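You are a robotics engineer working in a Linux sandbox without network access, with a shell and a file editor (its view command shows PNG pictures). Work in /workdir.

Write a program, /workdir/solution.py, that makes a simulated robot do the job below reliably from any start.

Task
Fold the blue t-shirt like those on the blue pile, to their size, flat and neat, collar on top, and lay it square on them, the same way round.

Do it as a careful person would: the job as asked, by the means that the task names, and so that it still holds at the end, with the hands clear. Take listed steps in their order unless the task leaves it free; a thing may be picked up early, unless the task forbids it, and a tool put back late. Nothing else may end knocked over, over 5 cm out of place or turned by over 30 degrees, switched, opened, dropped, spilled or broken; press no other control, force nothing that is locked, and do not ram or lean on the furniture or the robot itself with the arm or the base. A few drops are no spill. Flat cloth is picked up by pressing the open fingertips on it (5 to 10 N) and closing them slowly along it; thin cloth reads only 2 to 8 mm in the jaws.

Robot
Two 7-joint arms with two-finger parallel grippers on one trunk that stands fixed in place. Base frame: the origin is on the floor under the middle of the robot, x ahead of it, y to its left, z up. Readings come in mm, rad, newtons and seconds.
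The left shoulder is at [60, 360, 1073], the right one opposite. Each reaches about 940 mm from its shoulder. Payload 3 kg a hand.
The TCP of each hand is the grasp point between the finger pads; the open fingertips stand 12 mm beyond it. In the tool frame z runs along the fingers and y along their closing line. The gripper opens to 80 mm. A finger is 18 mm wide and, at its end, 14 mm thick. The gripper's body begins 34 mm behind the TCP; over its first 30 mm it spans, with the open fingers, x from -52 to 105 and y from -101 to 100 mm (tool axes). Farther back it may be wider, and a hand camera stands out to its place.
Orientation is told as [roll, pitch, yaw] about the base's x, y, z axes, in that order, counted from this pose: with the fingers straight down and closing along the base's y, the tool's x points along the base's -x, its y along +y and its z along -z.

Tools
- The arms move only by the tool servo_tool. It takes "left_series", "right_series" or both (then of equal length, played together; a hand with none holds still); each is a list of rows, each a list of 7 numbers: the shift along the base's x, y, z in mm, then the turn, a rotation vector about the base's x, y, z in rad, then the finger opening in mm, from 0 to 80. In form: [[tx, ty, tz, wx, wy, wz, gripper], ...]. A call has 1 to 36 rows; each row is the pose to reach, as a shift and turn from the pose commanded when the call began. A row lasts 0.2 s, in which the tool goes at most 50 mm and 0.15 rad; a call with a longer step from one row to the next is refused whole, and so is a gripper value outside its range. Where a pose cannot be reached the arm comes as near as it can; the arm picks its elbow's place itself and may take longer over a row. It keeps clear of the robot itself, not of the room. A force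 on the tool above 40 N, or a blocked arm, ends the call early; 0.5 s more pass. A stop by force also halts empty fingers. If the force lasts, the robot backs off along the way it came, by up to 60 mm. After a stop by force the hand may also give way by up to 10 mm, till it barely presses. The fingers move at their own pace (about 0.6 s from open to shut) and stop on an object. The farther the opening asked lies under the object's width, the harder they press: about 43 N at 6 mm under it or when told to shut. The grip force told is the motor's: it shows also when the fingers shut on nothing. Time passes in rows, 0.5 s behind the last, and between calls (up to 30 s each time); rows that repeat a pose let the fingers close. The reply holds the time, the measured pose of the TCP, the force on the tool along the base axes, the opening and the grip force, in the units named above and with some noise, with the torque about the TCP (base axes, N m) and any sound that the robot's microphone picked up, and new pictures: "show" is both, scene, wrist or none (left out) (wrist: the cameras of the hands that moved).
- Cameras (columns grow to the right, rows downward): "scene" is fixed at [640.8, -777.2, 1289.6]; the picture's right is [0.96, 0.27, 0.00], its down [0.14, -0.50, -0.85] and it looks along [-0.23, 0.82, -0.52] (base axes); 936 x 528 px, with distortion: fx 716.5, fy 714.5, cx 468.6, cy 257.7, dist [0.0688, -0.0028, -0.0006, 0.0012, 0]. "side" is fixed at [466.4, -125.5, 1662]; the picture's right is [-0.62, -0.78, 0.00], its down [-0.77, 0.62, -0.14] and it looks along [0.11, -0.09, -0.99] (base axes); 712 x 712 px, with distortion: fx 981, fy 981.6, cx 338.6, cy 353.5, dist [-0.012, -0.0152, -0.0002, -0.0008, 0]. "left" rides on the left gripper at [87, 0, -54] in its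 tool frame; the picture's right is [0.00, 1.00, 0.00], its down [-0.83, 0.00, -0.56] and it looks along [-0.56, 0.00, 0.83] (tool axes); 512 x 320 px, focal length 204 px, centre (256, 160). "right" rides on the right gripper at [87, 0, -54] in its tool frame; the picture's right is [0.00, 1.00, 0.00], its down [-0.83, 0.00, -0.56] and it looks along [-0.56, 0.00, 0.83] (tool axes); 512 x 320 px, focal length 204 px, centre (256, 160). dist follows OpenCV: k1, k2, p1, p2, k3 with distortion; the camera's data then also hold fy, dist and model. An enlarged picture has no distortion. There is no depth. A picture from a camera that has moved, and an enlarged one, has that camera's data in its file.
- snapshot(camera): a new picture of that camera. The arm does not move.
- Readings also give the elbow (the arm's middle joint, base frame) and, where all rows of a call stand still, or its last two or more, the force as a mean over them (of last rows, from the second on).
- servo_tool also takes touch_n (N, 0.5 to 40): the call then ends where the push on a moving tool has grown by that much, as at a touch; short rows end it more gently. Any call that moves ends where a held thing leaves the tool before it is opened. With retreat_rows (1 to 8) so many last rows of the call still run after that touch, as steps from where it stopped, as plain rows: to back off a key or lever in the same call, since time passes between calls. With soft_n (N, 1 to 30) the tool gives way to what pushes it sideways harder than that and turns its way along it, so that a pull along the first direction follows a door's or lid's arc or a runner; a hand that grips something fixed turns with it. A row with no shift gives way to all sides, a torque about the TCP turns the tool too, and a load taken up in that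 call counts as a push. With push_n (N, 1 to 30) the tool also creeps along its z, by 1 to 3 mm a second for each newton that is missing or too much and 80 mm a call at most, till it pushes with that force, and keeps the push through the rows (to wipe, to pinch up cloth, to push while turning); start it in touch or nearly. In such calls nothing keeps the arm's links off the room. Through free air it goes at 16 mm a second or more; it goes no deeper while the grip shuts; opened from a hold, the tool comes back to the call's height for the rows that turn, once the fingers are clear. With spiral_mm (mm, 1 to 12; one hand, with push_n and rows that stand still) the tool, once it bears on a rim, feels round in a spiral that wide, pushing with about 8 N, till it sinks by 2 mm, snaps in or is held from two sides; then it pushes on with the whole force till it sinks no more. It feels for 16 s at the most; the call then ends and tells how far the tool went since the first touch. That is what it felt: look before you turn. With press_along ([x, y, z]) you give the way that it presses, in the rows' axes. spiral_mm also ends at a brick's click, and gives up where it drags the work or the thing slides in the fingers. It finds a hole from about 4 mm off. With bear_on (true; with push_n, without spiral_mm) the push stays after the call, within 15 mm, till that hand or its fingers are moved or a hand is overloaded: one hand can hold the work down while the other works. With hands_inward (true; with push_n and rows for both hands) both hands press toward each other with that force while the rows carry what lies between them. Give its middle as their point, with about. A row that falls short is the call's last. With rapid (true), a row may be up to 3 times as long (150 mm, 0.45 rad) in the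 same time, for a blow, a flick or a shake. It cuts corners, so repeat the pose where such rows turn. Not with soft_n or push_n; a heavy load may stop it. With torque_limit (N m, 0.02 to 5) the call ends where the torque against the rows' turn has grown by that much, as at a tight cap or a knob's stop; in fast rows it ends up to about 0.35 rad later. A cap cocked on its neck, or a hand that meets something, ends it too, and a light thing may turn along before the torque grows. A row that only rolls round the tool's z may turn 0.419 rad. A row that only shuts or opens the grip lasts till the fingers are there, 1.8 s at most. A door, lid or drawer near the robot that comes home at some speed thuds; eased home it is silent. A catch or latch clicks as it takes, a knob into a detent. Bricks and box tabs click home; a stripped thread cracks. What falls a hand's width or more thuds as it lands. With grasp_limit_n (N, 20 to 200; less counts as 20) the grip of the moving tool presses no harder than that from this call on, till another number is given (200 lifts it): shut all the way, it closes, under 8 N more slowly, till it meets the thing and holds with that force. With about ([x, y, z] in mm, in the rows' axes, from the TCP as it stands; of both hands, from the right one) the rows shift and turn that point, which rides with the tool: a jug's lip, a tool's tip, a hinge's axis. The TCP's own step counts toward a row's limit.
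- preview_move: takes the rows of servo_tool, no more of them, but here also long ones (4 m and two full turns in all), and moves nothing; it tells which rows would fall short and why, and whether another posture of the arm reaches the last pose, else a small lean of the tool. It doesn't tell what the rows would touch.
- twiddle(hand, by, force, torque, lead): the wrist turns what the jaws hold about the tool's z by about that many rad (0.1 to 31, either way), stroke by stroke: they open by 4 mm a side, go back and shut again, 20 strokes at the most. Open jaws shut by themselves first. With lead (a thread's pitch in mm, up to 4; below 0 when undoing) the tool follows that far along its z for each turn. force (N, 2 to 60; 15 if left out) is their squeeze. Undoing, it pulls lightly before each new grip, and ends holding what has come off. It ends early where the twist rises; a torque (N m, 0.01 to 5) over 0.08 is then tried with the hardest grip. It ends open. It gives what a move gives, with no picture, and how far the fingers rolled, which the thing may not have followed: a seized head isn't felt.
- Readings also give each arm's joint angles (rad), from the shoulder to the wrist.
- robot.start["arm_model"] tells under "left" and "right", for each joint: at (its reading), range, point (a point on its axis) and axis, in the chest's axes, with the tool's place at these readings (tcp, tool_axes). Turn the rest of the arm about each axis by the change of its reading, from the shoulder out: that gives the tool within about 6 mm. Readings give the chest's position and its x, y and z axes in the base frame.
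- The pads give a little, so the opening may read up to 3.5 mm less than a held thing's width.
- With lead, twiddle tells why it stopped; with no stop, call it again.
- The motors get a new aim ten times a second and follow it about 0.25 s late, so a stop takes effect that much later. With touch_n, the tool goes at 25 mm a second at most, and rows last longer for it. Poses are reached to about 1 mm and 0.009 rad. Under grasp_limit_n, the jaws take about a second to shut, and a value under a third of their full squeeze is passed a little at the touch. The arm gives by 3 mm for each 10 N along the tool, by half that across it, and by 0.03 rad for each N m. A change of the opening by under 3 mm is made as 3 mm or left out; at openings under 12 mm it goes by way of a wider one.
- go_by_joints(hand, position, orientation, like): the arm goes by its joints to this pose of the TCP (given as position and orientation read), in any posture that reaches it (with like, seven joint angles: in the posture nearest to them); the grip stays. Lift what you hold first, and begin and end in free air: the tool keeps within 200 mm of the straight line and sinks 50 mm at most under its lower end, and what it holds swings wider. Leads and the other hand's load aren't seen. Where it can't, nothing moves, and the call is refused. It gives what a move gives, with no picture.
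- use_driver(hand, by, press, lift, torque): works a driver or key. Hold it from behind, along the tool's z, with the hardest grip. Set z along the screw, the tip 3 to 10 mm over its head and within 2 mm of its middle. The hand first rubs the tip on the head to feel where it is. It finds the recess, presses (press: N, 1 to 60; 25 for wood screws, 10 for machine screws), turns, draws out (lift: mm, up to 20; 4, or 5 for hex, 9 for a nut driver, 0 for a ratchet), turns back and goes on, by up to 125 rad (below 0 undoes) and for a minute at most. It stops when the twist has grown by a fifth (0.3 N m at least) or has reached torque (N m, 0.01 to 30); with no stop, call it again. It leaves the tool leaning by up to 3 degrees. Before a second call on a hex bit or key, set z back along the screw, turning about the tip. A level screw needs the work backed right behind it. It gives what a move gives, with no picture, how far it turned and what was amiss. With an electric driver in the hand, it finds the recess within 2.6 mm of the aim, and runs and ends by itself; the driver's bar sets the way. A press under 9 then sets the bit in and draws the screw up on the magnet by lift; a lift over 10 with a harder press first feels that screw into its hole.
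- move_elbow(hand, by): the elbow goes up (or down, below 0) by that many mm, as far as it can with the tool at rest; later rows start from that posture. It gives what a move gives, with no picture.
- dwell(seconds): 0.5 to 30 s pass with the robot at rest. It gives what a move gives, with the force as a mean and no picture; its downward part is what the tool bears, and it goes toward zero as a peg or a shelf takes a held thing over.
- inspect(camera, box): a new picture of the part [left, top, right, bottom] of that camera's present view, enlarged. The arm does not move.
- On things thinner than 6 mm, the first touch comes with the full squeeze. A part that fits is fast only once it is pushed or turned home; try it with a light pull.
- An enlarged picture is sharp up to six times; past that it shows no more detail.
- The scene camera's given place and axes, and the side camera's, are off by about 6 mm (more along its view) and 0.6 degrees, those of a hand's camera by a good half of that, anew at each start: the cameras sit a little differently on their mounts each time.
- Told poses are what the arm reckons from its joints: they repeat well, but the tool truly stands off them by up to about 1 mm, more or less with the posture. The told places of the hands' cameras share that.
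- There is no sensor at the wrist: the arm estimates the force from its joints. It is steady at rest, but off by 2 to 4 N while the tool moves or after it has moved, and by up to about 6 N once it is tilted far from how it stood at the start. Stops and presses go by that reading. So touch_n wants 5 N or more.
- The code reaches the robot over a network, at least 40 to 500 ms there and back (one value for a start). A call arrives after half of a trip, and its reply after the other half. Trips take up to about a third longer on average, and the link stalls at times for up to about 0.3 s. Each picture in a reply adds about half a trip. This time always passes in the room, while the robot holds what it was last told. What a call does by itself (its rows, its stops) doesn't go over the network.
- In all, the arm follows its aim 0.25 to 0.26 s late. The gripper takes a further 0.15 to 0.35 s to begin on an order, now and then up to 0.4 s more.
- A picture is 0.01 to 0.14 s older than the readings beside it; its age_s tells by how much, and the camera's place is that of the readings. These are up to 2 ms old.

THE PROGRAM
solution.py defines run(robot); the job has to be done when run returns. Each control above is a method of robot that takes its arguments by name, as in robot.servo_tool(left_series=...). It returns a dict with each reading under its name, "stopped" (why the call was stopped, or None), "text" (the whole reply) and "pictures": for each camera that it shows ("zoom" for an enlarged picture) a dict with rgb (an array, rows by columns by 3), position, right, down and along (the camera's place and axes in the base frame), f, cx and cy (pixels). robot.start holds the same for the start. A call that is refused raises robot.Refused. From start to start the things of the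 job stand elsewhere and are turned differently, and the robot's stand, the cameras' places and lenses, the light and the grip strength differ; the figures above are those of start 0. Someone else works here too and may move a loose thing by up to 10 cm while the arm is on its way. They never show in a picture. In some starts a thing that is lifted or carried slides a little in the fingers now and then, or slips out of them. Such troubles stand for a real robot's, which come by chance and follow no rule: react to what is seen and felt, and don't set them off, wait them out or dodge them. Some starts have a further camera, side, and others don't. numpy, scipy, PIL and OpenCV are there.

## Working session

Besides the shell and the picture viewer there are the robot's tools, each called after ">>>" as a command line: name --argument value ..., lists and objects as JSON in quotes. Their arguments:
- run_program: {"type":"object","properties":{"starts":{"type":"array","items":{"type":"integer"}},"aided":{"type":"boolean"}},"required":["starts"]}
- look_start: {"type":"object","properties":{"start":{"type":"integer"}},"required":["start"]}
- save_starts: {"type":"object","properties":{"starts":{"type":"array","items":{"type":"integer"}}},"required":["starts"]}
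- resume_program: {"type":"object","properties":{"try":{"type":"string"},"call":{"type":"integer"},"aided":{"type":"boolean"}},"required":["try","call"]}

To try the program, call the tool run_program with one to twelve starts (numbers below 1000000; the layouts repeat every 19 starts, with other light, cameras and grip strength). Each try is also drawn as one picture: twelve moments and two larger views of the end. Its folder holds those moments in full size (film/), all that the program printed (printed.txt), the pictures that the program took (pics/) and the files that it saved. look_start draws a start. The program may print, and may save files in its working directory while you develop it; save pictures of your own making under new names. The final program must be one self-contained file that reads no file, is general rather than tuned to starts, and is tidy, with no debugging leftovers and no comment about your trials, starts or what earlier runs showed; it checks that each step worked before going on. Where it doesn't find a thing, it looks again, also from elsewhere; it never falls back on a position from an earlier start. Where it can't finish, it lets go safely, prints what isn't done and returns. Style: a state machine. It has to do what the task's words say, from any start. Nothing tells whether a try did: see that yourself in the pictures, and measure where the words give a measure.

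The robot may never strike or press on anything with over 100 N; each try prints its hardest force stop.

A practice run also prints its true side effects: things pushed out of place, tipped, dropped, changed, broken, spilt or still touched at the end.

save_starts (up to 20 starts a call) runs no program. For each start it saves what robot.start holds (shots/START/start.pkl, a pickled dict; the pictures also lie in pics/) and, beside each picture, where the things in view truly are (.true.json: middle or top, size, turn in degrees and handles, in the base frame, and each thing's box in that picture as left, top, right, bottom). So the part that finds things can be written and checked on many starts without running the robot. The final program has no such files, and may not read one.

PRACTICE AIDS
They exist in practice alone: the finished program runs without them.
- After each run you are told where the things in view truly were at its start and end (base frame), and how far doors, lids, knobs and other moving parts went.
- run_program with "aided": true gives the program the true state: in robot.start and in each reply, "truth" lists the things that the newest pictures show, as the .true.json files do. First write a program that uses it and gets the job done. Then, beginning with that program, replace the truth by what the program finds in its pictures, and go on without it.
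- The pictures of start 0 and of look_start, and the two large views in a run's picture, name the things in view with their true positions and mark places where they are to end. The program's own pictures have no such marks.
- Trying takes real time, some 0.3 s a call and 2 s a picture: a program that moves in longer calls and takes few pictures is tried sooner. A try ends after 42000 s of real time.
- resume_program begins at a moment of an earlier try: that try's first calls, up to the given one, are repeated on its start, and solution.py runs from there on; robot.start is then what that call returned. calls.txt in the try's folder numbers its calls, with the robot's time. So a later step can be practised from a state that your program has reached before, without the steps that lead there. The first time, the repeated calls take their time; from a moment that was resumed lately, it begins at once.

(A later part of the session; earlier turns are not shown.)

```bash
cd /workdir && cat dev/f_fold.py
```

```text
    def side_tips(self, along):
        """The outermost point of each side near that far along the axis, in the axis's frame."""
        own = self.axis.own(self.shirt.edge)
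        aside = 0.8 * np.abs(own[:, 0] - along)
        return [own[np.argmax(side * own[:, 1] - aside)] for side in (1, -1)]

    def fold_over(self, tip, crease, slant):
        """Fold the edge at a point of the axis's frame in over a crease, with one hand.

        The edge is also drawn toward the collar by slant, which takes the slack out of the side.
        """
        across = heading(self.axis.direction + np.pi / 2)
        for nearer in range(0, 90, 10):
            place = self.shirt.inside_edge(self.axis.place(tip - [nearer, 0]), 13 + 8 * (self.misses % 3))
            source = self.axis.own(place)
            target = self.axis.place([source[0] - slant, 2 * crease - source[1]])
            plans = [[self.plan({h: (p, yaw_to_close(h, across))}, 0.8) for p in (place, target)] for h in HANDS]
            plans = [pair for pair in plans if all(pair)]
            if plans:
                break
        else:
            return
        poses = min(plans, key=lambda pair: pair[0][0] + pair[1][0])[0][1]
        hand, = poses
        if self.pinch(poses, 32):
            rise = min(0.75 * abs(source[1] - crease), 90)
            self.carry(*self.above_things([
                {hand: {"p": at(place + (target - place) * (1 - np.cos(t)) / 2,
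                                self.table + TOUCH + 12 * t / np.pi + rise * np.sin(t))}, "step": 25}
                for t in np.linspace(0, np.pi, 9)[1:]]))
        self.let_go(self.holding, 24)

    def fold_sides(self):
        """Fold in what is wider than the pile: first the sides of the body, then the sleeves."""
        fit, neck = find_neck(self.shirt, self.axis)
        if fit > 0.75 and dist(neck, self.axis.origin) > 15:
            self.axis = Frame(neck, self.axis.direction)
        for along, half, slant in ((380, self.pile.width / 2 + 1, 0), (135, self.pile.width / 2 + P("half", -1), P("slant", 25))):
            tips = [tip for tip in self.side_tips(along) if abs(tip[1]) > self.pile.width / 2 + 35]
            if tips:
                self.folds += 1
                for tip in tips:
                    self.fold_over(tip, np.sign(tip[1]) * half, slant)
                return self.fold_sides if self.folds < 5 and self.look(above=6) else self.begin_anew
        return self.fold_in_half

    def begin_anew(self):
        """A fold has gone wrong: open the shirt again."""
        self.let_go(self.holding)
        self.lifts += 1
        self.hem_lays = self.spreads = 0
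        return self.assess

    def as_wide_as_pile(self, oblong):
        """True if the width is the pile's and nothing sticks out from the sides."""
        return -13 < oblong.width - self.pile.width < 22 and oblong.overhang(oblong.patch)[1] < 14

    def abreast(self, frame, span, along, z, **options):
        """A leg that has the hands on either side of a frame's axis."""
        return self.pair_leg(frame.place([along, 0]), frame.direction + np.pi / 2, span, z, **options)

    def fold_in_half(self):
        """Draw the strip toward the robot and roll its collar end over onto its hem."""
        strip = Oblong(self.shirt, self.axis.direction)
        if not (self.as_wide_as_pile(strip) and 375 < strip.length < 450 and self.shirt.gear is None):
            return self.begin_anew
        middle, span = strip.near_corners(P("inset", 16) + 5 * (self.misses % 3))
        grip = Frame(strip.place(middle), strip.direction)
        if not self.pinch(self.close_pair(grip, span), 32):
            self.let_go(self.holding)
            return self.fold_in_half if self.misses < 3 and self.look(above=6) else self.begin_anew

        def leg(along, height):
            return self.abreast(grip, span + 2, along, self.table + height, step=25)

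        end = 2 * (self.pile.length + P("crease", 35) - middle[0])
        back = 0
        while back < 170 and (self.farthest(leg(end - back, 0)) > 835
                              or grip.place([end - back, 0])[0] > self.arms.bound - 125):
            back += 10
        high = P("high", 110)
        path = [(8, 55), (35, 0.85 * high), (80, high), (end - 90, high), (end - 30, 0.65 * high), (end, 38)]
        if not self.carry(*self.above_things([leg(along - back, height) for along, height in path])):
            return self.recover
        self.let_go(HANDS, 24)
        self.spot = Frame(grip.place([end / 2 - back, 0]), grip.direction)
        return self.take_packet

    def take_packet(self):
        """Measure the pile and the folded packet with one camera, and pinch the corners of the packet's fold."""
        pile = self.measure_pile(self.pile_pictures(self.pile.middle()), self.pile_top)
        if not pile:
            return self.find_pile
        self.pile = pile
        if not self.look("left", 15, self.spot.origin):
            return self.begin_anew
        packet = self.packet = Oblong(self.shirt, self.spot.direction)
        if not (self.as_wide_as_pile(packet) and -8 < packet.length - pile.length < 32 and self.shirt.gear is not None
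                and dist(packet.gear_from_collar(), pile.gear_from_collar()) < 24):
            return self.begin_anew
        middle, span = packet.near_corners(20)
        self.spot = Frame(packet.place([18 + 5 * (self.misses % 3), middle[1]]), packet.direction)
        if self.pinch(self.close_pair(self.spot, span), GATHER):
            return self.lay_on_pile
        self.let_go(self.holding, GATHER)
        return self.take_packet if self.misses < 3 else self.begin_anew

    def hanging_sides(self, frame, z):
        """How far the hanging packet's lower corners, at height z, reach to the left and right of a frame."""
        sides = []
        for hand in HANDS:
            own = frame.own(GRID[ndi.binary_opening(View([self.snapshot(hand)], z).blue, iterations=2)])
            sides.append(np.max(SIDE[hand] * own[np.all(np.abs(own) < [70, 140], axis=1), 1], initial=0))
        return sides

    def lay_on_pile(self):
        """Hang the packet, touch its collar down on the pile's, and draw it out toward the fold."""
        pile, packet, grip, span = self.pile, self.packet, self.spot, self.span() + 2
        held = packet.own(grip.origin) + [GATHER / 2, 0]
        length = packet.length - held[0]
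        top = self.pile_top + length + 55

        def leg(frame, along, z, lean=0.0, **options):
            leg = self.abreast(frame, span, along, z, **options)
            for hand in HANDS:
                leg[hand]["lean"] += lean * heading(frame.direction)
            return leg

        if not self.carry(leg(grip, 25, self.table + 80, step=25), leg(grip, 110, self.table + length, step=30),
                          leg(grip, 125, top, step=30)):
            return self.recover
        left, right = self.hanging_sides(Frame(grip.place([125, -held[1]]), grip.direction), top - length + 12)
        skew = np.clip((left - right) / 270, -0.14, 0.14) if min(left, right) > 50 else 0.0
        goal = Frame(pile.place(held + [(pile.length - packet.length) / 2 - 4, 0]), pile.direction - skew)
        far = length + 10
        while far > 100 and self.farthest(leg(goal, far, 0)) > 915:
            far -= 5
        lean = np.clip((self.farthest(leg(goal, far, 0)) - 790) / 150, 0, 0.75)
        if not self.carry(leg(Frame(goal.place([0, -40]), goal.direction), far, top, lean, step=35),
                          leg(goal, far, top, lean, rows=3), leg(goal, far, top, lean, rows=2),
                          *(leg(goal, min(along * length, far), self.pile_top + up * length, part * lean, step=20)
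                            for along, up, part in LAYING_PATH),
                          leg(goal, 0, self.pile_top + 30, step=10)):
            return self.recover
        unroll = leg(goal, -0.7 * GATHER, self.pile_top + 30)
        self.arms.move({**{h: {**unroll[h], "grip": GATHER} for h in HANDS}, "rows": 4})
        self.let_go(HANDS, GATHER)
        return self.check

    def stack(self):
        """The pile with the shirt on it, as seen from above."""
        view = View(self.pile_pictures(self.pile.middle()), self.pile_top + 12)
        cloth = blobs(view.blue & grown(filled(self.pile.outline()), 90), 15000)
        return Patch(view, cloth[0]) if cloth else None

    def check(self):
        """See that nothing sticks out from the pile, and that the print lies where it should."""
        gear = self.pile.place(self.packet.gear_from_collar() + [(self.pile.length + self.packet.length) / 2, 0])
        stack = self.stack()
        if stack and stack.gear is not None and self.pile.overhang(stack).max() < 22 and dist(stack.gear, gear) < 18:
            report("Done: the shirt lies folded on the pile.")
            return None
        if self.lifts > MOST_LIFTS:
            report("Not done: the folded shirt does not lie square on the pile.")
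            return None
        return self.clear_pile

    def clear_pile(self):
        """If the shirt lies on the pile, but not as it should, take it off."""
        top = self.feel("left", self.pile.middle(), self.pile_top + 90, self.pile_top - 10)
        plan = top and top > self.pile_top + 3 and self.plan({"left": (self.pile.middle(), 0.0)}, base=top)
        if not plan:
            report("Not done: the shirt was not found.")
            return None
        self.pinch(plan[1], 50)
        self.hem_lays = self.spreads = 0
        return self.recover


def run(robot):
    job = Job(robot)
    state = job.survey
    while state:
        state = state()
    job.let_go(job.holding)
    job.go({})
```

```bash
cd /workdir && cat dev/a_geom.py dev/b_arms.py dev/c_eyes.py
```

```text
"""Spread a crumpled t-shirt, fold it and lay it on the pile of folded ones.

Lengths are in mm and angles in rad, in the robot's base frame.
"""
import cv2
import numpy as np
from scipy import ndimage as ndi
from scipy.spatial import cKDTree
from scipy.spatial.transform import Rotation

HANDS = ("left", "right")
SIDE = {"left": 1.0, "right": -1.0}
OTHER = {"left": "right", "right": "left"}


# ---------------------------------------------------------------- geometry

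def unit(v):
    return np.asarray(v, float) / max(np.linalg.norm(v), 1e-9)


def heading(a):
    return np.array([np.cos(a), np.sin(a)])


def angle(v):
    return float(np.arctan2(v[1], v[0]))


def wrap(a, period=2 * np.pi):
    return (a + period / 2) % period - period / 2


def turn(a):
    return np.array([[np.cos(a), -np.sin(a)], [np.sin(a), np.cos(a)]])


def dist(a, b):
    return float(np.linalg.norm(np.asarray(a) - np.asarray(b)))


def at(xy, z):
    return np.array([xy[0], xy[1], z], float)


# ---------------------------------------------------------------- arms
# A pose is [x, y, z, yaw, lean x, lean y, opening]; the fingertips lean from
# straight down along the lean vector.

DOWN = np.diag([-1.0, 1.0, -1.0])
CAMERA = np.array([87.0, 0.0, -54.0])
WRIST_RANGE = (265.0, 712.0)
UPPER_ARM, FOREARM = 327.0, 393.0
HAND_BALLS = np.array([[0, -50, -75, 52], [0, 0, -75, 52], [0, 50, -75, 52], [0, 0, -15, 25],
                       [87, 0, -54, 35], [0, 0, -150, 55], [0, 0, -215, 58]], float)
UNDERSIDE = np.array([[x, y, -34] for x in (-35, 35) for y in (-100, -50, 0, 50, 100)]
                     + [[-52, 0, -34], [105, 0, -34]], float)
FINGERTIPS = np.array([[x, y, 12] for x in (-9, 9) for y in (-30, 30)], float)
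SIDESTEPS = np.array([[30, 0], [-30, 0], [0, 30], [0, -30]]) @ np.eye(2, 7)


def shoulder(hand):
    return np.array([60.0, 360.0 * SIDE[hand], 1073.0])


def azimuth(hand, p):
    return angle(np.asarray(p)[:2] - shoulder(hand)[:2])


def tool_axes(pose):
    tilt = Rotation.from_rotvec([pose[5], -pose[4], 0]).as_matrix()
    spin = np.eye(3)
    spin[:2, :2] = turn(pose[3])
    return tilt @ spin @ DOWN


def wrist(hand, pose):
    z = tool_axes(pose)[:, 2]
    flange = pose[:3] - 207 * z
    back = shoulder(hand) - flange
    return flange + 88 * unit(back - z * (back @ z))


def stretch(hand, pose):
    return dist(wrist(hand, pose), shoulder(hand))


def yaw_range(hand, p):
    middle = azimuth(hand, p) - 0.785 * SIDE[hand]
    return middle - 2.65, middle + 2.65


def within_reach(hand, pose):
    """The pose with its yaw, its lean and at last its place changed as little as the arm needs."""
    pose = pose.copy()
    pose[3] = np.clip(pose[3], *yaw_range(hand, pose))
    outward = heading(azimuth(hand, pose))
    for _ in range(200):
        reach = stretch(hand, pose)
        if WRIST_RANGE[0] <= reach <= WRIST_RANGE[1]:
            break
        sign = np.sign(reach - WRIST_RANGE[1])
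        if sign * pose[4:6] @ outward < 0.75:
            pose[4:6] += 0.01 * sign * outward
        else:
            pose[:2] -= 2 * sign * outward
    return pose


def balls(hand, pose):
    """Spheres (x, y, z, radius) round the hand and the forearm."""
    low = wrist(hand, pose)
    line = unit(low - shoulder(hand))
    reach = stretch(hand, pose)
    along = (reach ** 2 + UPPER_ARM ** 2 - FOREARM ** 2) / (2 * reach)
    up = unit(np.array([0, 0, 1.0]) - line * line[2])
    elbow = shoulder(hand) + along * line + up * np.sqrt(max(UPPER_ARM ** 2 - along ** 2, 0))
    arm = [[*(low + (elbow - low) * t), 62 + 30 * t] for t in np.linspace(0, 1, 6)]
    centres = pose[:3] + HAND_BALLS[:, :3] @ tool_axes(pose).T
    return np.vstack([np.c_[centres, HAND_BALLS[:, 3]], arm])


def gap(a, b):
    apart = np.linalg.norm(a[:, None, :3] - b[None, :, :3], axis=2)
    return float((apart - a[:, None, 3] - b[None, :, 3]).min())


def arms_gap(poses):
    return gap(*(balls(h, poses[h]) for h in HANDS))


def sunk(pose, points, heights):
    """How far the lowest of these points of the hand lies under the things there."""
    placed = pose[:3] + points @ tool_axes(pose).T
    return max(0.0, np.max(heights(placed) - placed[:, 2]))


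def yaw_to_close(hand, direction):
    """The handiest yaw at which the fingers close along a direction."""
    usual = -SIDE[hand] * 1.7
    return usual + wrap(angle(direction) + np.pi / 2 - usual, np.pi)


def yaw_to_face(hand, direction):
    """The yaw at which the fingers close across a direction, with the camera behind them."""
    usual = -SIDE[hand] * np.pi / 2
    return usual + wrap(angle(direction) - usual)


def table_poses(hand, p, wish, slack, heights):
    """(cost, pose) for pinching at p with level fingertips, closing within slack of yaw wish."""
    found = []
    low, high = yaw_range(hand, p)
    for change in np.arange(-15, 16) * np.pi / 8:
        yaw, off = wish + change, abs(wrap(change, np.pi))
        if off > slack + 1e-6 or not low <= yaw <= high:
            continue
        for lean in (0, -0.2, 0.2, -0.4, -0.6, -0.7):
            pose = np.array([*p, yaw, *(lean * heading(yaw)), 40.0])
            if WRIST_RANGE[0] <= stretch(hand, pose) <= WRIST_RANGE[1]:
                deep = sunk(pose, np.vstack([UNDERSIDE, FINGERTIPS]), heights)
                if deep < 20:
                    strain = max(0.0, stretch(hand, pose) - 698) / 30
                    found.append((off + 0.15 * abs(change) + 1.5 * abs(lean) + deep / 10 + strain, pose))
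    return sorted(found, key=lambda item: item[0])


def plan_pinch(targets, slack, heights, fixed=None):
    """(cost, poses) for targets {hand: (point, yaw)}, or None if they cannot be met."""
    options = {h: [(c, pose, balls(h, pose))
                   for c, pose in table_poses(h, *targets[h], slack, heights)] for h in targets}
    for h, pose in (fixed or {}).items():
        options[h] = [(0.0, pose, balls(h, pose))]
    if not all(options.values()):
        return None
    if len(options) == 1:
        return next((found[0][0], {h: found[0][1]}) for h, found in options.items())
    best = None
    for left in options["left"]:
        for right in options["right"]:
            cost = left[0] + right[0]
            if best and cost >= best[0]:
                break
            clear = gap(left[2], right[2])
            cost += max(0.0, 60 - clear) / 30
            if clear >= 25 and (not best or cost < best[0]):
                poses = {"left": left[1], "right": right[1]}
                best = (cost, {h: poses[h] for h in targets})
    return best


def row_count(begin, end, step, swing=0.135):
    return int(np.ceil(max(dist(begin[:3], end[:3]) / step, dist(begin[3:6], end[3:6]) / swing)))


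class Arms:
    """Moves the hands through waypoints and keeps the newest readings."""

    def __init__(self, robot):
        self.robot = robot
        self.now = robot.start
        self.pose = {}
        self.bound = np.inf  # no part of a hand goes farther ahead
        for hand in HANDS:
            self.read_pose(hand, 80.0 if self.width(hand) > 16 else 0.0)

    def width(self, hand):
        return self.now[hand + "_grip_width"]

    def place(self, hand):
        return self.pose[hand][:3].copy()

    def read_pose(self, hand, opening):
        p = np.array(self.now[hand + "_position"], float)
        axes = Rotation.from_euler("xyz", self.now[hand + "_orientation"]).as_matrix() @ DOWN
        lean = unit(axes[:2, 2]) * np.arccos(np.clip(-axes[2, 2], -1, 1))
        spin = Rotation.from_rotvec([lean[1], -lean[0], 0]).as_matrix().T @ axes @ DOWN
        middle = np.mean(yaw_range(hand, p))
        self.pose[hand] = np.array([*p, middle + wrap(angle(spin[:2, 0]) - middle), *lean, opening])

    def allowed(self, hand, pose):
        pose = within_reach(hand, pose)
        front = pose[0] + np.max(HAND_BALLS[:, :3] @ tool_axes(pose)[0] + HAND_BALLS[:, 3])
        pose[0] -= max(0.0, front - self.bound)
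        return pose

    def rows(self, legs):
        """Poses of each moving hand, row by row, through legs [{hand: changes, options}]."""
        hands = [h for h in HANDS if any(h in leg for leg in legs)]
        aim = {h: self.pose[h].copy() for h in hands}
        rows = {h: [self.pose[h]] for h in hands}
        for leg in legs:
            begin = {h: aim[h].copy() for h in hands}
            for h in hands:
                for key, part in (("p", slice(0, 3)), ("z", 2), ("yaw", 3), ("lean", slice(4, 6)),
                                  ("grip", 6)):
                    aim[h][part] = leg.get(h, {}).get(key, aim[h][part])
            count = max(leg.get("rows", 1), *(row_count(begin[h], aim[h], leg.get("step", 45)) for h in hands))
            for k in range(1, count + 1):
                ends = {h: self.allowed(h, begin[h] + (aim[h] - begin[h]) * k / count) for h in hands}
                parts = max(1, *(row_count(rows[h][-1], ends[h], 49, 0.145) for h in hands))
                for h in hands:
                    rows[h] += list(np.linspace(rows[h][-1], ends[h], parts + 1)[1:])
        return {h: rows[h][1:] for h in hands}

    def move(self, *legs, **options):
        """Run the legs; False if the motion was cut short."""
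        rows = self.rows(legs)
        for first in range(0, len(next(iter(rows.values()))), 36):
            series = {}
            for h in rows:
                base, part = self.pose[h], rows[h][first:first + 36]
                back = tool_axes(base).T
                series[h + "_series"] = [
                    [*(r[:3] - base[:3]).tolist(),
                     *Rotation.from_matrix(tool_axes(r) @ back).as_rotvec().tolist(),
                     float(np.clip(r[6], 0, 80))] for r in part]
                self.pose[h] = part[-1]
            try:
                self.now = self.robot.servo_tool(show="none", **series, **options)
                short = bool(self.now["stopped"]) or "out of reach" in self.now["text"]
            except self.robot.Refused:
                short = True
            if short or "push_n" in options:
                for h in rows:
                    self.read_pose(h, self.pose[h][6])
            if short:
                return False
        return True

    def clearance(self, legs):
        """The least gap between the two arms on the way through the legs."""
        rows = self.rows(legs)
        count = len(next(iter(rows.values())))
        return min(arms_gap({**self.pose, **{h: rows[h][k] for h in rows}}) for k in range(count))

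    def travel(self, goals, level):
        """Bring empty hands to their poses above the level, in an order that keeps them apart."""
        clear = {h: self.pose[h].copy() for h in HANDS}
        for hand in goals:
            clear[hand][2] = max(clear[hand][2], level)
        for _ in range(8):
            if arms_gap(clear) < 70:
                clear = max(({**clear, h: clear[h] + step} for h in goals for step in SIDESTEPS), key=arms_gap)
        rise = {h: {"p": clear[h][:3]} for h in goals}
        to = {h: aim_at(goals[h]) for h in goals}
        aside = {h: aim_at(parked(h)) for h in goals}
        orders = [[to], [{h: to[h]} for h in goals], [{h: to[h]} for h in reversed(goals)],
                  [aside, to], [{h: aside[h]} for h in goals] + [to],
                  [{h: aside[h]} for h in reversed(goals)] + [to]]
        gaps = []
        for order in orders:
            gaps.append(self.clearance([rise, *order]))
            if gaps[-1] >= min(20, arms_gap(self.pose) - 3):
                break
        arrived = self.move(rise, *orders[int(np.argmax(gaps))])
        for hand in goals:
            self.straighten(hand)
        return arrived

    def straighten(self, hand):
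        """Untwist a parked arm, or bring back an elbow that has wandered from above the arm."""
        pose, joints = self.pose[hand], self.now[hand + "_joint angles"]
        try:
            if abs(joints[2]) > 1.5 and dist(pose[:3], parked(hand)[:3]) < 20:
                like = [azimuth(hand, pose), 0.0, 0.0, joints[3], 0.0, joints[5], joints[6]]
                self.now = self.robot.go_by_joints(hand=hand, position=self.now[hand + "_position"],
                                                   orientation=self.now[hand + "_orientation"], like=like)
            elif dist(self.now[hand + "_elbow"], balls(hand, pose)[-1, :3]) > 110:
                self.now = self.robot.move_elbow(hand=hand, by=300)
        except self.robot.Refused:
            pass


def aim_at(pose):
    return {"p": pose[:3], "yaw": pose[3], "lean": pose[4:6], "grip": pose[6]}


def parked(hand):
    return np.array([440.0, 600.0 * SIDE[hand], 1170.0, -SIDE[hand] * np.pi * 0.6, 0.0, 0.0, 80.0])


# ---------------------------------------------------------------- pictures
# Pictures are redrawn as seen from straight above: rows run toward the robot,
# columns to its right.

CELL = 1.5
FAR, LEFT = 1150.0, 600.0
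GRID = np.stack(np.meshgrid(FAR - CELL * np.arange(700), LEFT - CELL * np.arange(1000),
                            indexing="ij"), -1)
ZOOMS = ([128, 0, 384, 160], [128, 60, 384, 220])
FINGERS_ROW = 220
MAT_TINT = (1.29, 1.15)  # green over red and over blue, in white light


def cell(xy):
    """Row and column of base-frame points."""
    index = np.rint((np.array([FAR, LEFT]) - np.asarray(xy)[..., :2]) / CELL).astype(int)
    return (np.clip(index[..., 0], 0, GRID.shape[0] - 1),
            np.clip(index[..., 1], 0, GRID.shape[1] - 1))


def filled(outline):
    area = np.zeros(GRID.shape[:2], "u1")
    cv2.fillPoly(area, [np.stack(cell(outline)[::-1], 1)], 1)
    return area > 0


def grown(mask, by):
    return cv2.distanceTransform((~mask).astype("u1"), cv2.DIST_L2, 5) <= by / CELL


def blobs(mask, least):
    """Connected parts of at least that area, largest first."""
    labels, _ = ndi.label(ndi.binary_opening(mask, iterations=2))
    areas = np.bincount(labels.ravel()) * CELL ** 2
    return [labels == k for k in np.argsort(-areas) if k and areas[k] >= least]


def lobes(mask, neck):
    """The parts of a mask that are joined by less than that width."""
    cores, count = ndi.label(~grown(~mask, neck / 2))
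    nearest = ndi.distance_transform_edt(cores == 0, return_distances=False, return_indices=True)
    return [mask & (cores[tuple(nearest)] == k) for k in range(1, count + 1)]


def sample(picture, points):
    """The picture's colours at a grid of points in the room; black where it does not see them."""
    ray = points - np.asarray(picture["position"])
    depth = np.maximum(ray @ np.asarray(picture["along"]), 1e-3)
    u = picture["f"] * (ray @ np.asarray(picture["right"])) / depth + picture["cx"] - 0.5
    v = picture["f"] * (ray @ np.asarray(picture["down"])) / depth + picture["cy"] - 0.5
    height, width = picture["rgb"].shape[:2]
    colours = cv2.remap(picture["rgb"], u.astype("f4"), v.astype("f4"), cv2.INTER_LINEAR)
    return colours * ((u >= 0) & (u <= width - 1) & (v >= 0) & (v <= height - 1))[..., None]


def level_of(pictures, region, levels):
    """The height at which two pictures agree best over a grid of places."""
    def detail(picture, z):
        grey = sample(picture, np.dstack([region, np.full(region.shape[:2], z)])).mean(2)
        seen = ndi.binary_erosion(grey > 0, iterations=6)
        return np.tanh((ndi.gaussian_filter(grey, 1) - ndi.gaussian_filter(grey, 3)) / 3) * seen

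    def agreement(z):
        a, b = (detail(picture, z) for picture in pictures)
        both = (a != 0) & (b != 0)
        return np.sum(a * b) / np.sqrt(np.sum(a[both] ** 2) * np.sum(b[both] ** 2) + 1)

    return float(max(levels, key=agreement))


class View:
    """Pictures of one camera pose, redrawn on the level plane at height z."""

    def __init__(self, pictures, z):
        self.z, self.eye = z, np.asarray(pictures[0]["position"])
        points = np.dstack([GRID, np.full(GRID.shape[:2], z)])
        self.rgb = np.zeros(points.shape, np.uint8)
        for picture in pictures:
            colours = sample(picture, points)
            seen = colours.any(2)
            both = seen & self.rgb.any(2)
            exposure = self.rgb[both].mean() / colours[both].mean() if both.any() else 1.0
            self.rgb[seen] = np.clip(colours[seen] * exposure, 0, 255)
        self.seen = ndi.binary_erosion(self.rgb.any(2), iterations=3)
        r, g, b = np.moveaxis(cv2.GaussianBlur(self.rgb, (0, 0), 1).astype(float) + 3, -1, 0)
        mat = (g > 1.12 * r) & (g > b)
        if mat.sum() > 5000:
            r = r * np.clip(np.median(g[mat] / r[mat]) / MAT_TINT[0], 0.85, 1.15)
            b = b * np.clip(np.median(g[mat] / b[mat]) / MAT_TINT[1], 0.85, 1.15)
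        self.light = (r + g + b) / 3
        self.blue = (b / g > 1.22) & (b / r > 1.45)
        self.green = (g / r > 1.13) & (g / b > 1.05)
        self.yellow = (r / b > 1.7) & (g / b > 1.4)
        self.grey = np.maximum.reduce([r, g, b]) < 1.3 * np.minimum.reduce([r, g, b])

    def shown_at(self, xy, z):
        """Where points at height z appear in this view."""
        return self.eye[:2] + (xy - self.eye[:2]) * (self.eye[2] - self.z) / (self.eye[2] - z)

    def with_print(self, cloth):
        """A blue mask together with the yellow and white print in it."""
        between = ~grown(~grown(cloth, 45), 45)
        white = self.grey & (self.light > 1.9 * np.median(self.light[cloth]))
        ink = grown(between & (self.yellow | white), 4) & between
        return blobs(ndi.binary_fill_holes(cloth | ink), 0)[0]
```

```bash
cd /workdir && cat dev/d_shirt.py; cat dev/x_dev.py dev/y_hooks.py dev/z_exp.py; cat summ.sh ev.py mk.sh
```

```text
# ---------------------------------------------------------------- the shirt
# Shirt coordinates: along, from the collar's tips to the hem, and across.

HALF_OUTLINE = np.array([[16, 0], [12, 32], [0, 52], [17, 66], [40, 131], [104, 246], [180, 196],
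                         [168, 160], [427, 161]], float)
OUTLINE = np.vstack([HALF_OUTLINE, (HALF_OUTLINE * [1, -1])[:0:-1]])
LEAST_SPAN = 142.0  # the hands pinch no closer together than this


def resample(loop, spacing):
    """Evenly spaced points round a closed line, with their outward normals."""
    loop = np.asarray(loop, float)
    ahead = np.roll(loop, -1, 0)
    if np.sum(loop[:, 0] * ahead[:, 1] - loop[:, 1] * ahead[:, 0]) < 0:
        loop = loop[::-1]
    closed = np.vstack([loop, loop[:1]])
    run = np.r_[0, np.cumsum(np.linalg.norm(np.diff(closed, axis=0), axis=1))]
    marks = np.linspace(0, run[-1], max(8, int(run[-1] / spacing)), endpoint=False)
    points = np.stack([np.interp(marks, run, closed[:, k]) for k in (0, 1)], 1)
    tangent = ndi.gaussian_filter1d(points, 4.0 / spacing, axis=0, order=1, mode="wrap")
    normals = tangent[:, ::-1] * [1, -1]
    return points, normals / np.maximum(np.linalg.norm(normals, axis=1, keepdims=True), 1e-9)


EDGE, EDGE_NORMALS = resample(OUTLINE, 5.0)
NECK, NECK_NORMALS = EDGE[EDGE[:, 0] < 34], EDGE_NORMALS[EDGE[:, 0] < 34]


class Patch:
    """A piece of cloth in a view from above."""

    def __init__(self, view, blue):
        self.mask = mask = view.with_print(blue)
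        gears = blobs(view.yellow & mask, 300)
        self.gear = GRID[gears[0]].mean(0) if gears else None
        self.points = GRID[mask]
        self.centre = self.points.mean(0)
        self.area = mask.sum() * CELL ** 2
        rim = max(cv2.findContours(mask.astype("u1"), cv2.RETR_EXTERNAL, cv2.CHAIN_APPROX_NONE)[0],
                  key=len)[:, 0]
        self.edge, self.normals = resample(GRID[rim[:, 1], rim[:, 0]], 3.0)
        self.tree = cKDTree(np.c_[self.edge, 12 * self.normals])

    def inward(self, tip, radius=35):
        return unit(self.points[np.linalg.norm(self.points - tip, axis=1) < radius].mean(0) - tip)

    def nearest(self, point):
        return int(np.argmin(np.linalg.norm(self.edge - point, axis=1)))

    def inside_edge(self, near, depth):
        """The point that deep inside the nearest bit of the edge."""
        rim = self.edge[self.nearest(near)]
        return rim + depth * self.inward(rim)

    def chord(self, first, count):
        """The line through a run of edge points, and how far the run bows from it."""
        run = self.edge[(first + np.sign(count) * np.arange(abs(count) + 1)) % len(self.edge)]
        line = Frame(run[0], angle(run[-1] - run[0]))
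        return line, np.abs(line.own(run)[:, 1]).max()

    def is_plain(self, tip):
        """True for a corner between two long straight edges, which a sleeve's tip is not."""
        return all(self.chord(self.nearest(tip) + 3 * way, 41 * way)[1] < 14 for way in (1, -1))

    def corners(self):
        """(sharpness, point) of the outline's outward corners, sharpest first."""
        before, after = np.roll(self.edge, 10, 0) - self.edge, np.roll(self.edge, -10, 0) - self.edge
        bend = -np.sum((before + after) * self.normals, 1) / 60
        peaks = (bend == ndi.maximum_filter1d(bend, 13, mode="wrap")) & (bend > 0.35)
        return sorted(zip(bend[peaks], self.edge[peaks]), key=lambda item: -item[0])


class Frame:
    """Coordinates on the table: along a direction from an origin, and across to its left."""

    def __init__(self, origin, direction):
        self.origin, self.direction = np.asarray(origin, float), direction

    def place(self, points):
        return self.origin + np.asarray(points, float) @ turn(self.direction).T

    def own(self, points):
        return (np.asarray(points, float) - self.origin) @ turn(self.direction)


class Oblong(Frame):
    """The rectangle of a folded patch, from the middle of its end that lies against the direction."""

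    def __init__(self, patch, direction):
        for _ in range(3):
            off = wrap(np.arctan2(*patch.normals.T[::-1]) - direction - np.pi / 2, np.pi)
            direction += np.mean(off[np.abs(off) < 0.3]) if (np.abs(off) < 0.3).any() else 0.0
        edge, normals = patch.edge @ turn(direction), patch.normals @ turn(direction)
        left, right = (side * np.percentile(side * edge[side * normals[:, 1] > 0.8, 1], 70) for side in (1, -1))
        super().__init__(turn(direction) @ [edge[:, 0].min(), (left + right) / 2], direction)
        self.patch, self.length, self.width = patch, np.ptp(edge[:, 0]), left - right
        self.fill = patch.area / (self.length * self.width)

    def middle(self):
        return self.place([self.length / 2, 0])

    def outline(self):
        return self.place([[a * self.length, c * self.width / 2]
                           for a, c in ((0, 1), (1, 1), (1, -1), (0, -1))])

    def overhang(self, patch):
        """How far a patch reaches beyond the ends and beyond the sides."""
        half = np.array([self.length, self.width]) / 2
        return np.abs(self.own(patch.edge) - [half[0], 0]).max(0) - half

    def gear_from_collar(self):
        return self.own(self.patch.gear) - [self.length, 0]

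    def near_corners(self, inset):
        """The middle and the span of two places abreast in the near corners, that far inside the edge."""
        inner = self.own(GRID[~grown(~self.patch.mask, inset)])
        along = max(inner[np.argmax(side * inner[:, 1] - 0.8 * inner[:, 0]), 0] for side in (1, -1))
        row = inner[np.abs(inner[:, 0] - along) < 2, 1]
        return np.array([along, (row.max() + row.min()) / 2]), max(np.ptp(row), LEAST_SPAN)


def find_neck(patch, frame):
    """(fit from 0 to 1, the point between the collar's tips) for a shirt that lies about in that frame."""
    origins = frame.place(np.mgrid[-30:76:3, -45:46:3].reshape(2, -1).T)
    found = []
    for direction in frame.direction + np.linspace(-0.21, 0.21, 7):
        points = origins[:, None] + NECK @ turn(direction).T
        normals = np.broadcast_to(12 * NECK_NORMALS @ turn(direction).T, points.shape)
        apart = patch.tree.query(np.dstack([points, normals]), distance_upper_bound=14)[0]
        fit = np.clip(1 - apart / 14, 0, 1).mean(1)
        found.append((fit.max(), origins[np.argmax(fit)]))
    return max(found, key=lambda item: item[0])


def find_hem(patch, expected=None):
    """The hem's corners, left one first as seen from the collar, or None.

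    The hem is a straight edge of the body's width with a straight side square to each end.
    Less is asked of an edge whose middle lies where the hem is expected.
    """
    corners = [patch.nearest(tip) for _, tip in patch.corners()]
    best = (0.95, None)
    for first in corners:
        for last in corners:
            count = (last - first) % len(patch.edge)
            length = dist(patch.edge[first], patch.edge[last])
            if not 255 < length < 345 or 3 * count > length + 45:
                continue
            hem, bow = patch.chord(first, count)
            sides = patch.chord(first - 6, -30), patch.chord(last + 6, 30)
            skew = [wrap(side.direction - hem.direction - np.pi / 2) for side, _ in sides]
            width = dist(*(side.place([45, 0]) for side, _ in sides))
            flaw = max(bow / 22, max(np.abs(skew)) / 0.5, abs(skew[0] - skew[1]) / 0.5,
                       max(bow for _, bow in sides) / 12, abs(width - 315) / 40)
            if expected is not None and dist(hem.place([length / 2, 0]), expected) < 45:
                flaw /= 2
            best = min(best, (flaw, patch.edge[[last, first]]), key=lambda item: item[0])
    return best[1]
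# ================= development hooks
import time, pickle
T0 = time.time()
def LOG(*a):
    with open('log.txt', 'a') as f: print(*a, file=f)
def I(v): return np.rint(np.asarray(v, float)).astype(int).tolist()
class Spy:
    def __init__(s, robot): s.robot = robot; s.start = robot.start; s.Refused = robot.Refused; s.n = 0; s.t = robot.start['time_s']; s.truth = None; s.k = 0; s.seed = int(robot.start['pictures']['scene']['rgb'].sum()) if robot.start['pictures'].get('scene') else 0
    def __getattr__(s, name):
        f = getattr(s.robot, name)
        def call(**kw):
            r = f(**kw); s.n += 1; s.t = r.get('time_s', s.t)
            for l in r['text'].split('\n'):
                if name in ('move_elbow', 'go_by_joints') and l.startswith('time_s'): LOG('   ' + name, kw['hand'], np.round(r[kw['hand']+'_joint angles'], 1))
                elif name != 'move_elbow' and 'out of reach' in l or (l.startswith('stopped') and 'as was asked' not in l): LOG('   !! #%d' % s.n, l[:210])
            if 'passed its limit' in r['text'] or 'blocked' in r['text'] or 'would meet' in r['text']:
                LOG('      ', {k: r[k] for k in r if k.split('_', 1)[-1] in ('position', 'orientation', 'contact_force', 'torque', 'joint angles', 'elbow', 'grip_width')}, {k: v for k, v in kw.items() if 'series' not in k})
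            for t in r.get('truth') or []:
                if t['name'] == 'blue t-shirt': s.truth = t
            return r
        return call
    def tr(s):
        t = s.truth
        if t: LOG('   truth', I(t['own_corners'] + [t['neck']]) if 'own_corners' in t else '', {k: v for k, v in t.items() if k not in ('name', 'own_corners', 'neck', 'box', 'handles')})
def report(*w): LOG('REPORT', *w)
_J = Job; _V = View; CUR = {}
class View(_V):
    def __init__(s, pictures, z):
        super().__init__(pictures, z)
        if len(pictures) > 2:
            job = CUR['job']; job.robot.k += 1
            cv2.imwrite('top_%02d_%s.jpg' % (job.robot.k, CUR['last']), s.rgb[..., ::-1], [1, 95])
def state_line(job, *a):
    r = job.arms.now
    LOG('[%.0f/%.0f #%d]' % (time.time()-T0, job.robot.t, job.robot.n), *a)
class Job(_J):
    def __init__(s, robot): super().__init__(Spy(robot)); CUR['job'] = s; CUR['last'] = 'start'; CUR['state'] = ''
    def pinch(s, poses, *a):
        ok = super().pinch(poses, *a); r = s.arms.now; CUR['last'] = CUR['state']
        LOG('   pinch', {h[0]: (I(r[h+'_position']), r[h+'_grip_width'], np.round(p[3:6], 1).tolist(), round(r[h+'_joint angles'][2], 1)) for h, p in poses.items()})
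        return ok
    def look(s, *a, **k):
        p = super().look(*a, **k); t = s.robot.truth
        if p: LOG('   look %d area %d gear %s' % (s.robot.k, p.area/1000, None if p.gear is None else I(p.gear)), t and (I(t['own_corners']+[t['neck']]) if 'own_corners' in t else '', t.get('lies_open'), t.get('top_z')))
        return p
    def lies_flat(s, frame):
        ok = super().lies_flat(frame); LOG('   flat', ok, 'fit %.2f' % find_neck(s.shirt, frame)[0], s.axis and (I(s.axis.origin), round(s.axis.direction, 2))); return ok
    def as_wide_as_pile(s, o):
        own = o.own(o.patch.edge)
        prof = [(I(own[np.abs(own[:, 0] - a) < 8, 1].max()), I(own[np.abs(own[:, 0] - a) < 8, 1].min())) for a in np.linspace(45, o.length - 20, 7)]
        LOG('   oblong L %.0f W %.0f out %.0f fill %.2f' % (o.length, o.width, o.overhang(o.patch)[1], o.fill), I(o.origin), '%.2f' % o.direction, ' '.join('%d/%d' % p for p in prof), 'gear', o.patch.gear is not None and I(o.own(o.patch.gear)))
        return super().as_wide_as_pile(o)
    def snapshot(s, hand):
        p = super().snapshot(hand)
        if CUR['state'] == 'lay_on_pile': cv2.imwrite('hang_%d_%s.jpg' % (s.robot.n, hand), p['rgb'][..., ::-1])
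        return p
    def check(s):
        n = super().check(); s.robot.tr(); shot('end%d' % s.robot.n); w = CUR.get('stack'); pile = s.pile
        if w: own = pile.own(w.edge); LOG('   CHECK along', I([own[:, 0].min(), own[:, 0].max() - pile.length]), 'across', I([own[:, 1].max() - pile.width / 2, -own[:, 1].min() - pile.width / 2]), 'gear', w.gear is not None and I(pile.own(w.gear) - s.packet.gear_from_collar() - [(pile.length + s.packet.length) / 2, 0]), 'pilegear', I(pile.gear_from_collar()))
        if PRESS and not n: press(s)
        COUNT['checks'] = COUNT.get('checks', 0) + 1
        return None if STOP and COUNT['checks'] >= CHECKS else n
    def hanging_sides(s, *a):
        r = super().hanging_sides(*a); LOG('   SIDES', I(r)); return r
    def stack(s):
        CUR['stack'] = super().stack(); return CUR['stack']
    def carry(s, *legs, **k):
        if CUR['state'] not in FILM: return super().carry(*legs, **k)
        ok = True
        for n in range(0, len(legs), 2):
            ok = ok and super().carry(*legs[n:n + 2], **k); shot('%03d_%s' % (s.robot.n, CUR['state']))
        return ok
    def find_spot(s, *a):
        f = super().find_spot(*a); LOG('   spot', I(f.origin), '%.2f' % f.direction); return f
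    def measure_pile(s, pics, top):
        p = CUR['whole'] = super().measure_pile(pics, top)
        LOG('   pile', p and (I(p.middle()), '%.1f' % (np.degrees(p.direction)-90), I([p.width, p.length]), '%.2f' % p.fill), 'top %.0f table %.0f edge %.0f' % (top, s.table, s.edge)); return p
    def let_go(s, hands, *a):
        if hands: LOG('   let go', {h[0]: (I(s.arms.place(h)), s.arms.width(h)) for h in hands})
        return super().let_go(hands, *a)
def run(robot):
    job = Job(robot); state = getattr(job, FIRST) if isinstance(FIRST, str) else FIRST(job)
    try:
        while state and time.time()-T0 < TLIMIT:
            CUR['state'] = state.__name__; state_line(job, state.__name__)
            state = state()
            if STOP > 1 and state and state.__name__ in ('assess', 'recover', 'begin_anew') and CUR['state'].startswith(('fold', 'take_p')):
                job.let_go(job.holding); job.look(); break
        job.let_go(job.holding); job.go({}); job.robot.tr()
    except Exception:
        import traceback; LOG(traceback.format_exc())
PRESS = False; FIRST = 'survey'; TLIMIT = 4200; MOST_LIFTS = 13; TRIAL = {}; COUNT = {}; STOP = False; FILM = (); CHECKS = 1
def P(name, default):
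    v = TRIAL.get(name)
    if v is None: return default
    COUNT[name] = COUNT.get(name, -1) + 1
    v = v[(CUR['job'].robot.seed if isinstance(v, list) else COUNT[name]) % len(v)]; COUNT[name] and isinstance(TRIAL[name], list) or LOG('   P', name, v); return v
def shot(name):
    job = CUR['job']; 'Fake' in str(job.robot.robot) or cv2.imwrite('shot_%s.jpg' % name, job.robot.snapshot(camera='scene')['pictures']['scene']['rgb'][..., ::-1])
def press(s):
    pile = s.pile; m = pile.middle()
    s.photograph('left', at([max(m[0] - 20, 400), m[1] - 110], s.table + 400), ZOOMS[:1]); s.photograph('left', at([max(m[0] - 20, 400), m[1] - 10], s.table + 400), ZOOMS[:1])
    for a in (22, 70):
        plan = s.plan({'left': (pile.place([a, 0]), yaw_to_close('left', heading(pile.direction + np.pi / 2)))}, 0.1, s.pile_top)
        if not plan: LOG('   no press plan'); return
        pose = plan[1]['left']; s.go({'left': np.r_[pose[:2], pose[2] + 110, pose[3:6], 70]})
        s.arms.move({'left': {'z': pose[2] + 45}}); s.arms.move({'left': {'z': pose[2] - 4}, 'step': 2}, touch_n=8); z = s.arms.pose['left'][2]
        s.arms.move({'left': {'z': pose[2] + 110}}); CUR['last'] = 'press'; s.stack(); LOG('   PRESS', a, I(z - TOUCH - s.pile_top)); s.robot.tr()
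STOP = 1; TLIMIT = 7500; MOST_LIFTS = 50; CHECKS = 2
TRIAL = {'slant': [25, 12]}
#!/bin/sh
# summ.sh RUN : one line of states per start
for d in /workdir/runs/$1_*; do echo "$(basename $d | cut -d_ -f2) $(grep -E '^\[|REPORT|Error' $d/log.txt | sed -E 's/^\[[^]]*\] //; s/hang_by_corner/HC/; s/draw_out/ro/; s/take_tail/tt/; s/spread/SP/; s/assess/a/; s/hang_by_hem/HEM/; s/lay_away/LA/; s/begin_anew/ANEW/; s/lay_sideways/SIDE/; s/survey|find_pile//; s/fold_sides/FS/; s/free_sleeves/SL/; s/fold_in_half/FH/; s/take_packet/TP/; s/lay_on_pile/PUT/; s/put_on_pile/PUT/' | tr '\n' ' ') $(grep '^\[' $d/log.txt | tail -1 | cut -d']' -f1)]"; grep '!!' $d/log.txt | cut -c1-170 | head -${2:-3}; done
# ev.py RUN : true packet corners in the true pile's frame at each check, and the error of my pile measure
import json,glob,sys,re,numpy as np
def pile(n):
    ps=[]
    for f in glob.glob('shots/%d/pics/*.true.json'%(n%19)): ps+=[t for t in json.load(open(f))['things'] if t['name']=='folded blue t-shirt']
    t=max(ps,key=lambda t:t['centre'][2]); d=np.radians(t['yaw']+90); R=np.array([[np.cos(d),-np.sin(d)],[np.sin(d),np.cos(d)]])
    return (lambda p:np.rint((np.array(p)[...,:2]-t['centre'][:2])@R).astype(int).tolist()),t['yaw']
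if __name__=='__main__':
  for d in sorted(glob.glob('runs/%s_*'%sys.argv[1])):
    n=int(d.split('start')[1]); own,yaw=pile(n); L=open(d+'/log.txt').read()
    m=re.findall(r"pile \((\[.*?\]), '(.*?)', (\[.*?\])",L)[-1]; print(n,'pile err',own(eval(m[0])),'%.1f'%(float(m[1])-yaw),m[2])
    for a,b,c in re.findall(r"truth (\[\[.*?\]\]) (\{.*\})\n +CHECK(.*)",L):
        a,b=eval(a),eval(b); print('    corners',own(b['corners']),'neck',own(a[4]),'hem',own(a[:2]),'top',int(b['top_z']-782),c.split('pilegear')[0])
#!/bin/sh
# mk.sh parts... : concatenate dev parts into solution.py
cd /workdir; cat dev/a_geom.py dev/b_arms.py dev/c_eyes.py > solution.py
for f in "$@"; do cat dev/$f.py >> solution.py; done
python3 -m py_compile solution.py
```

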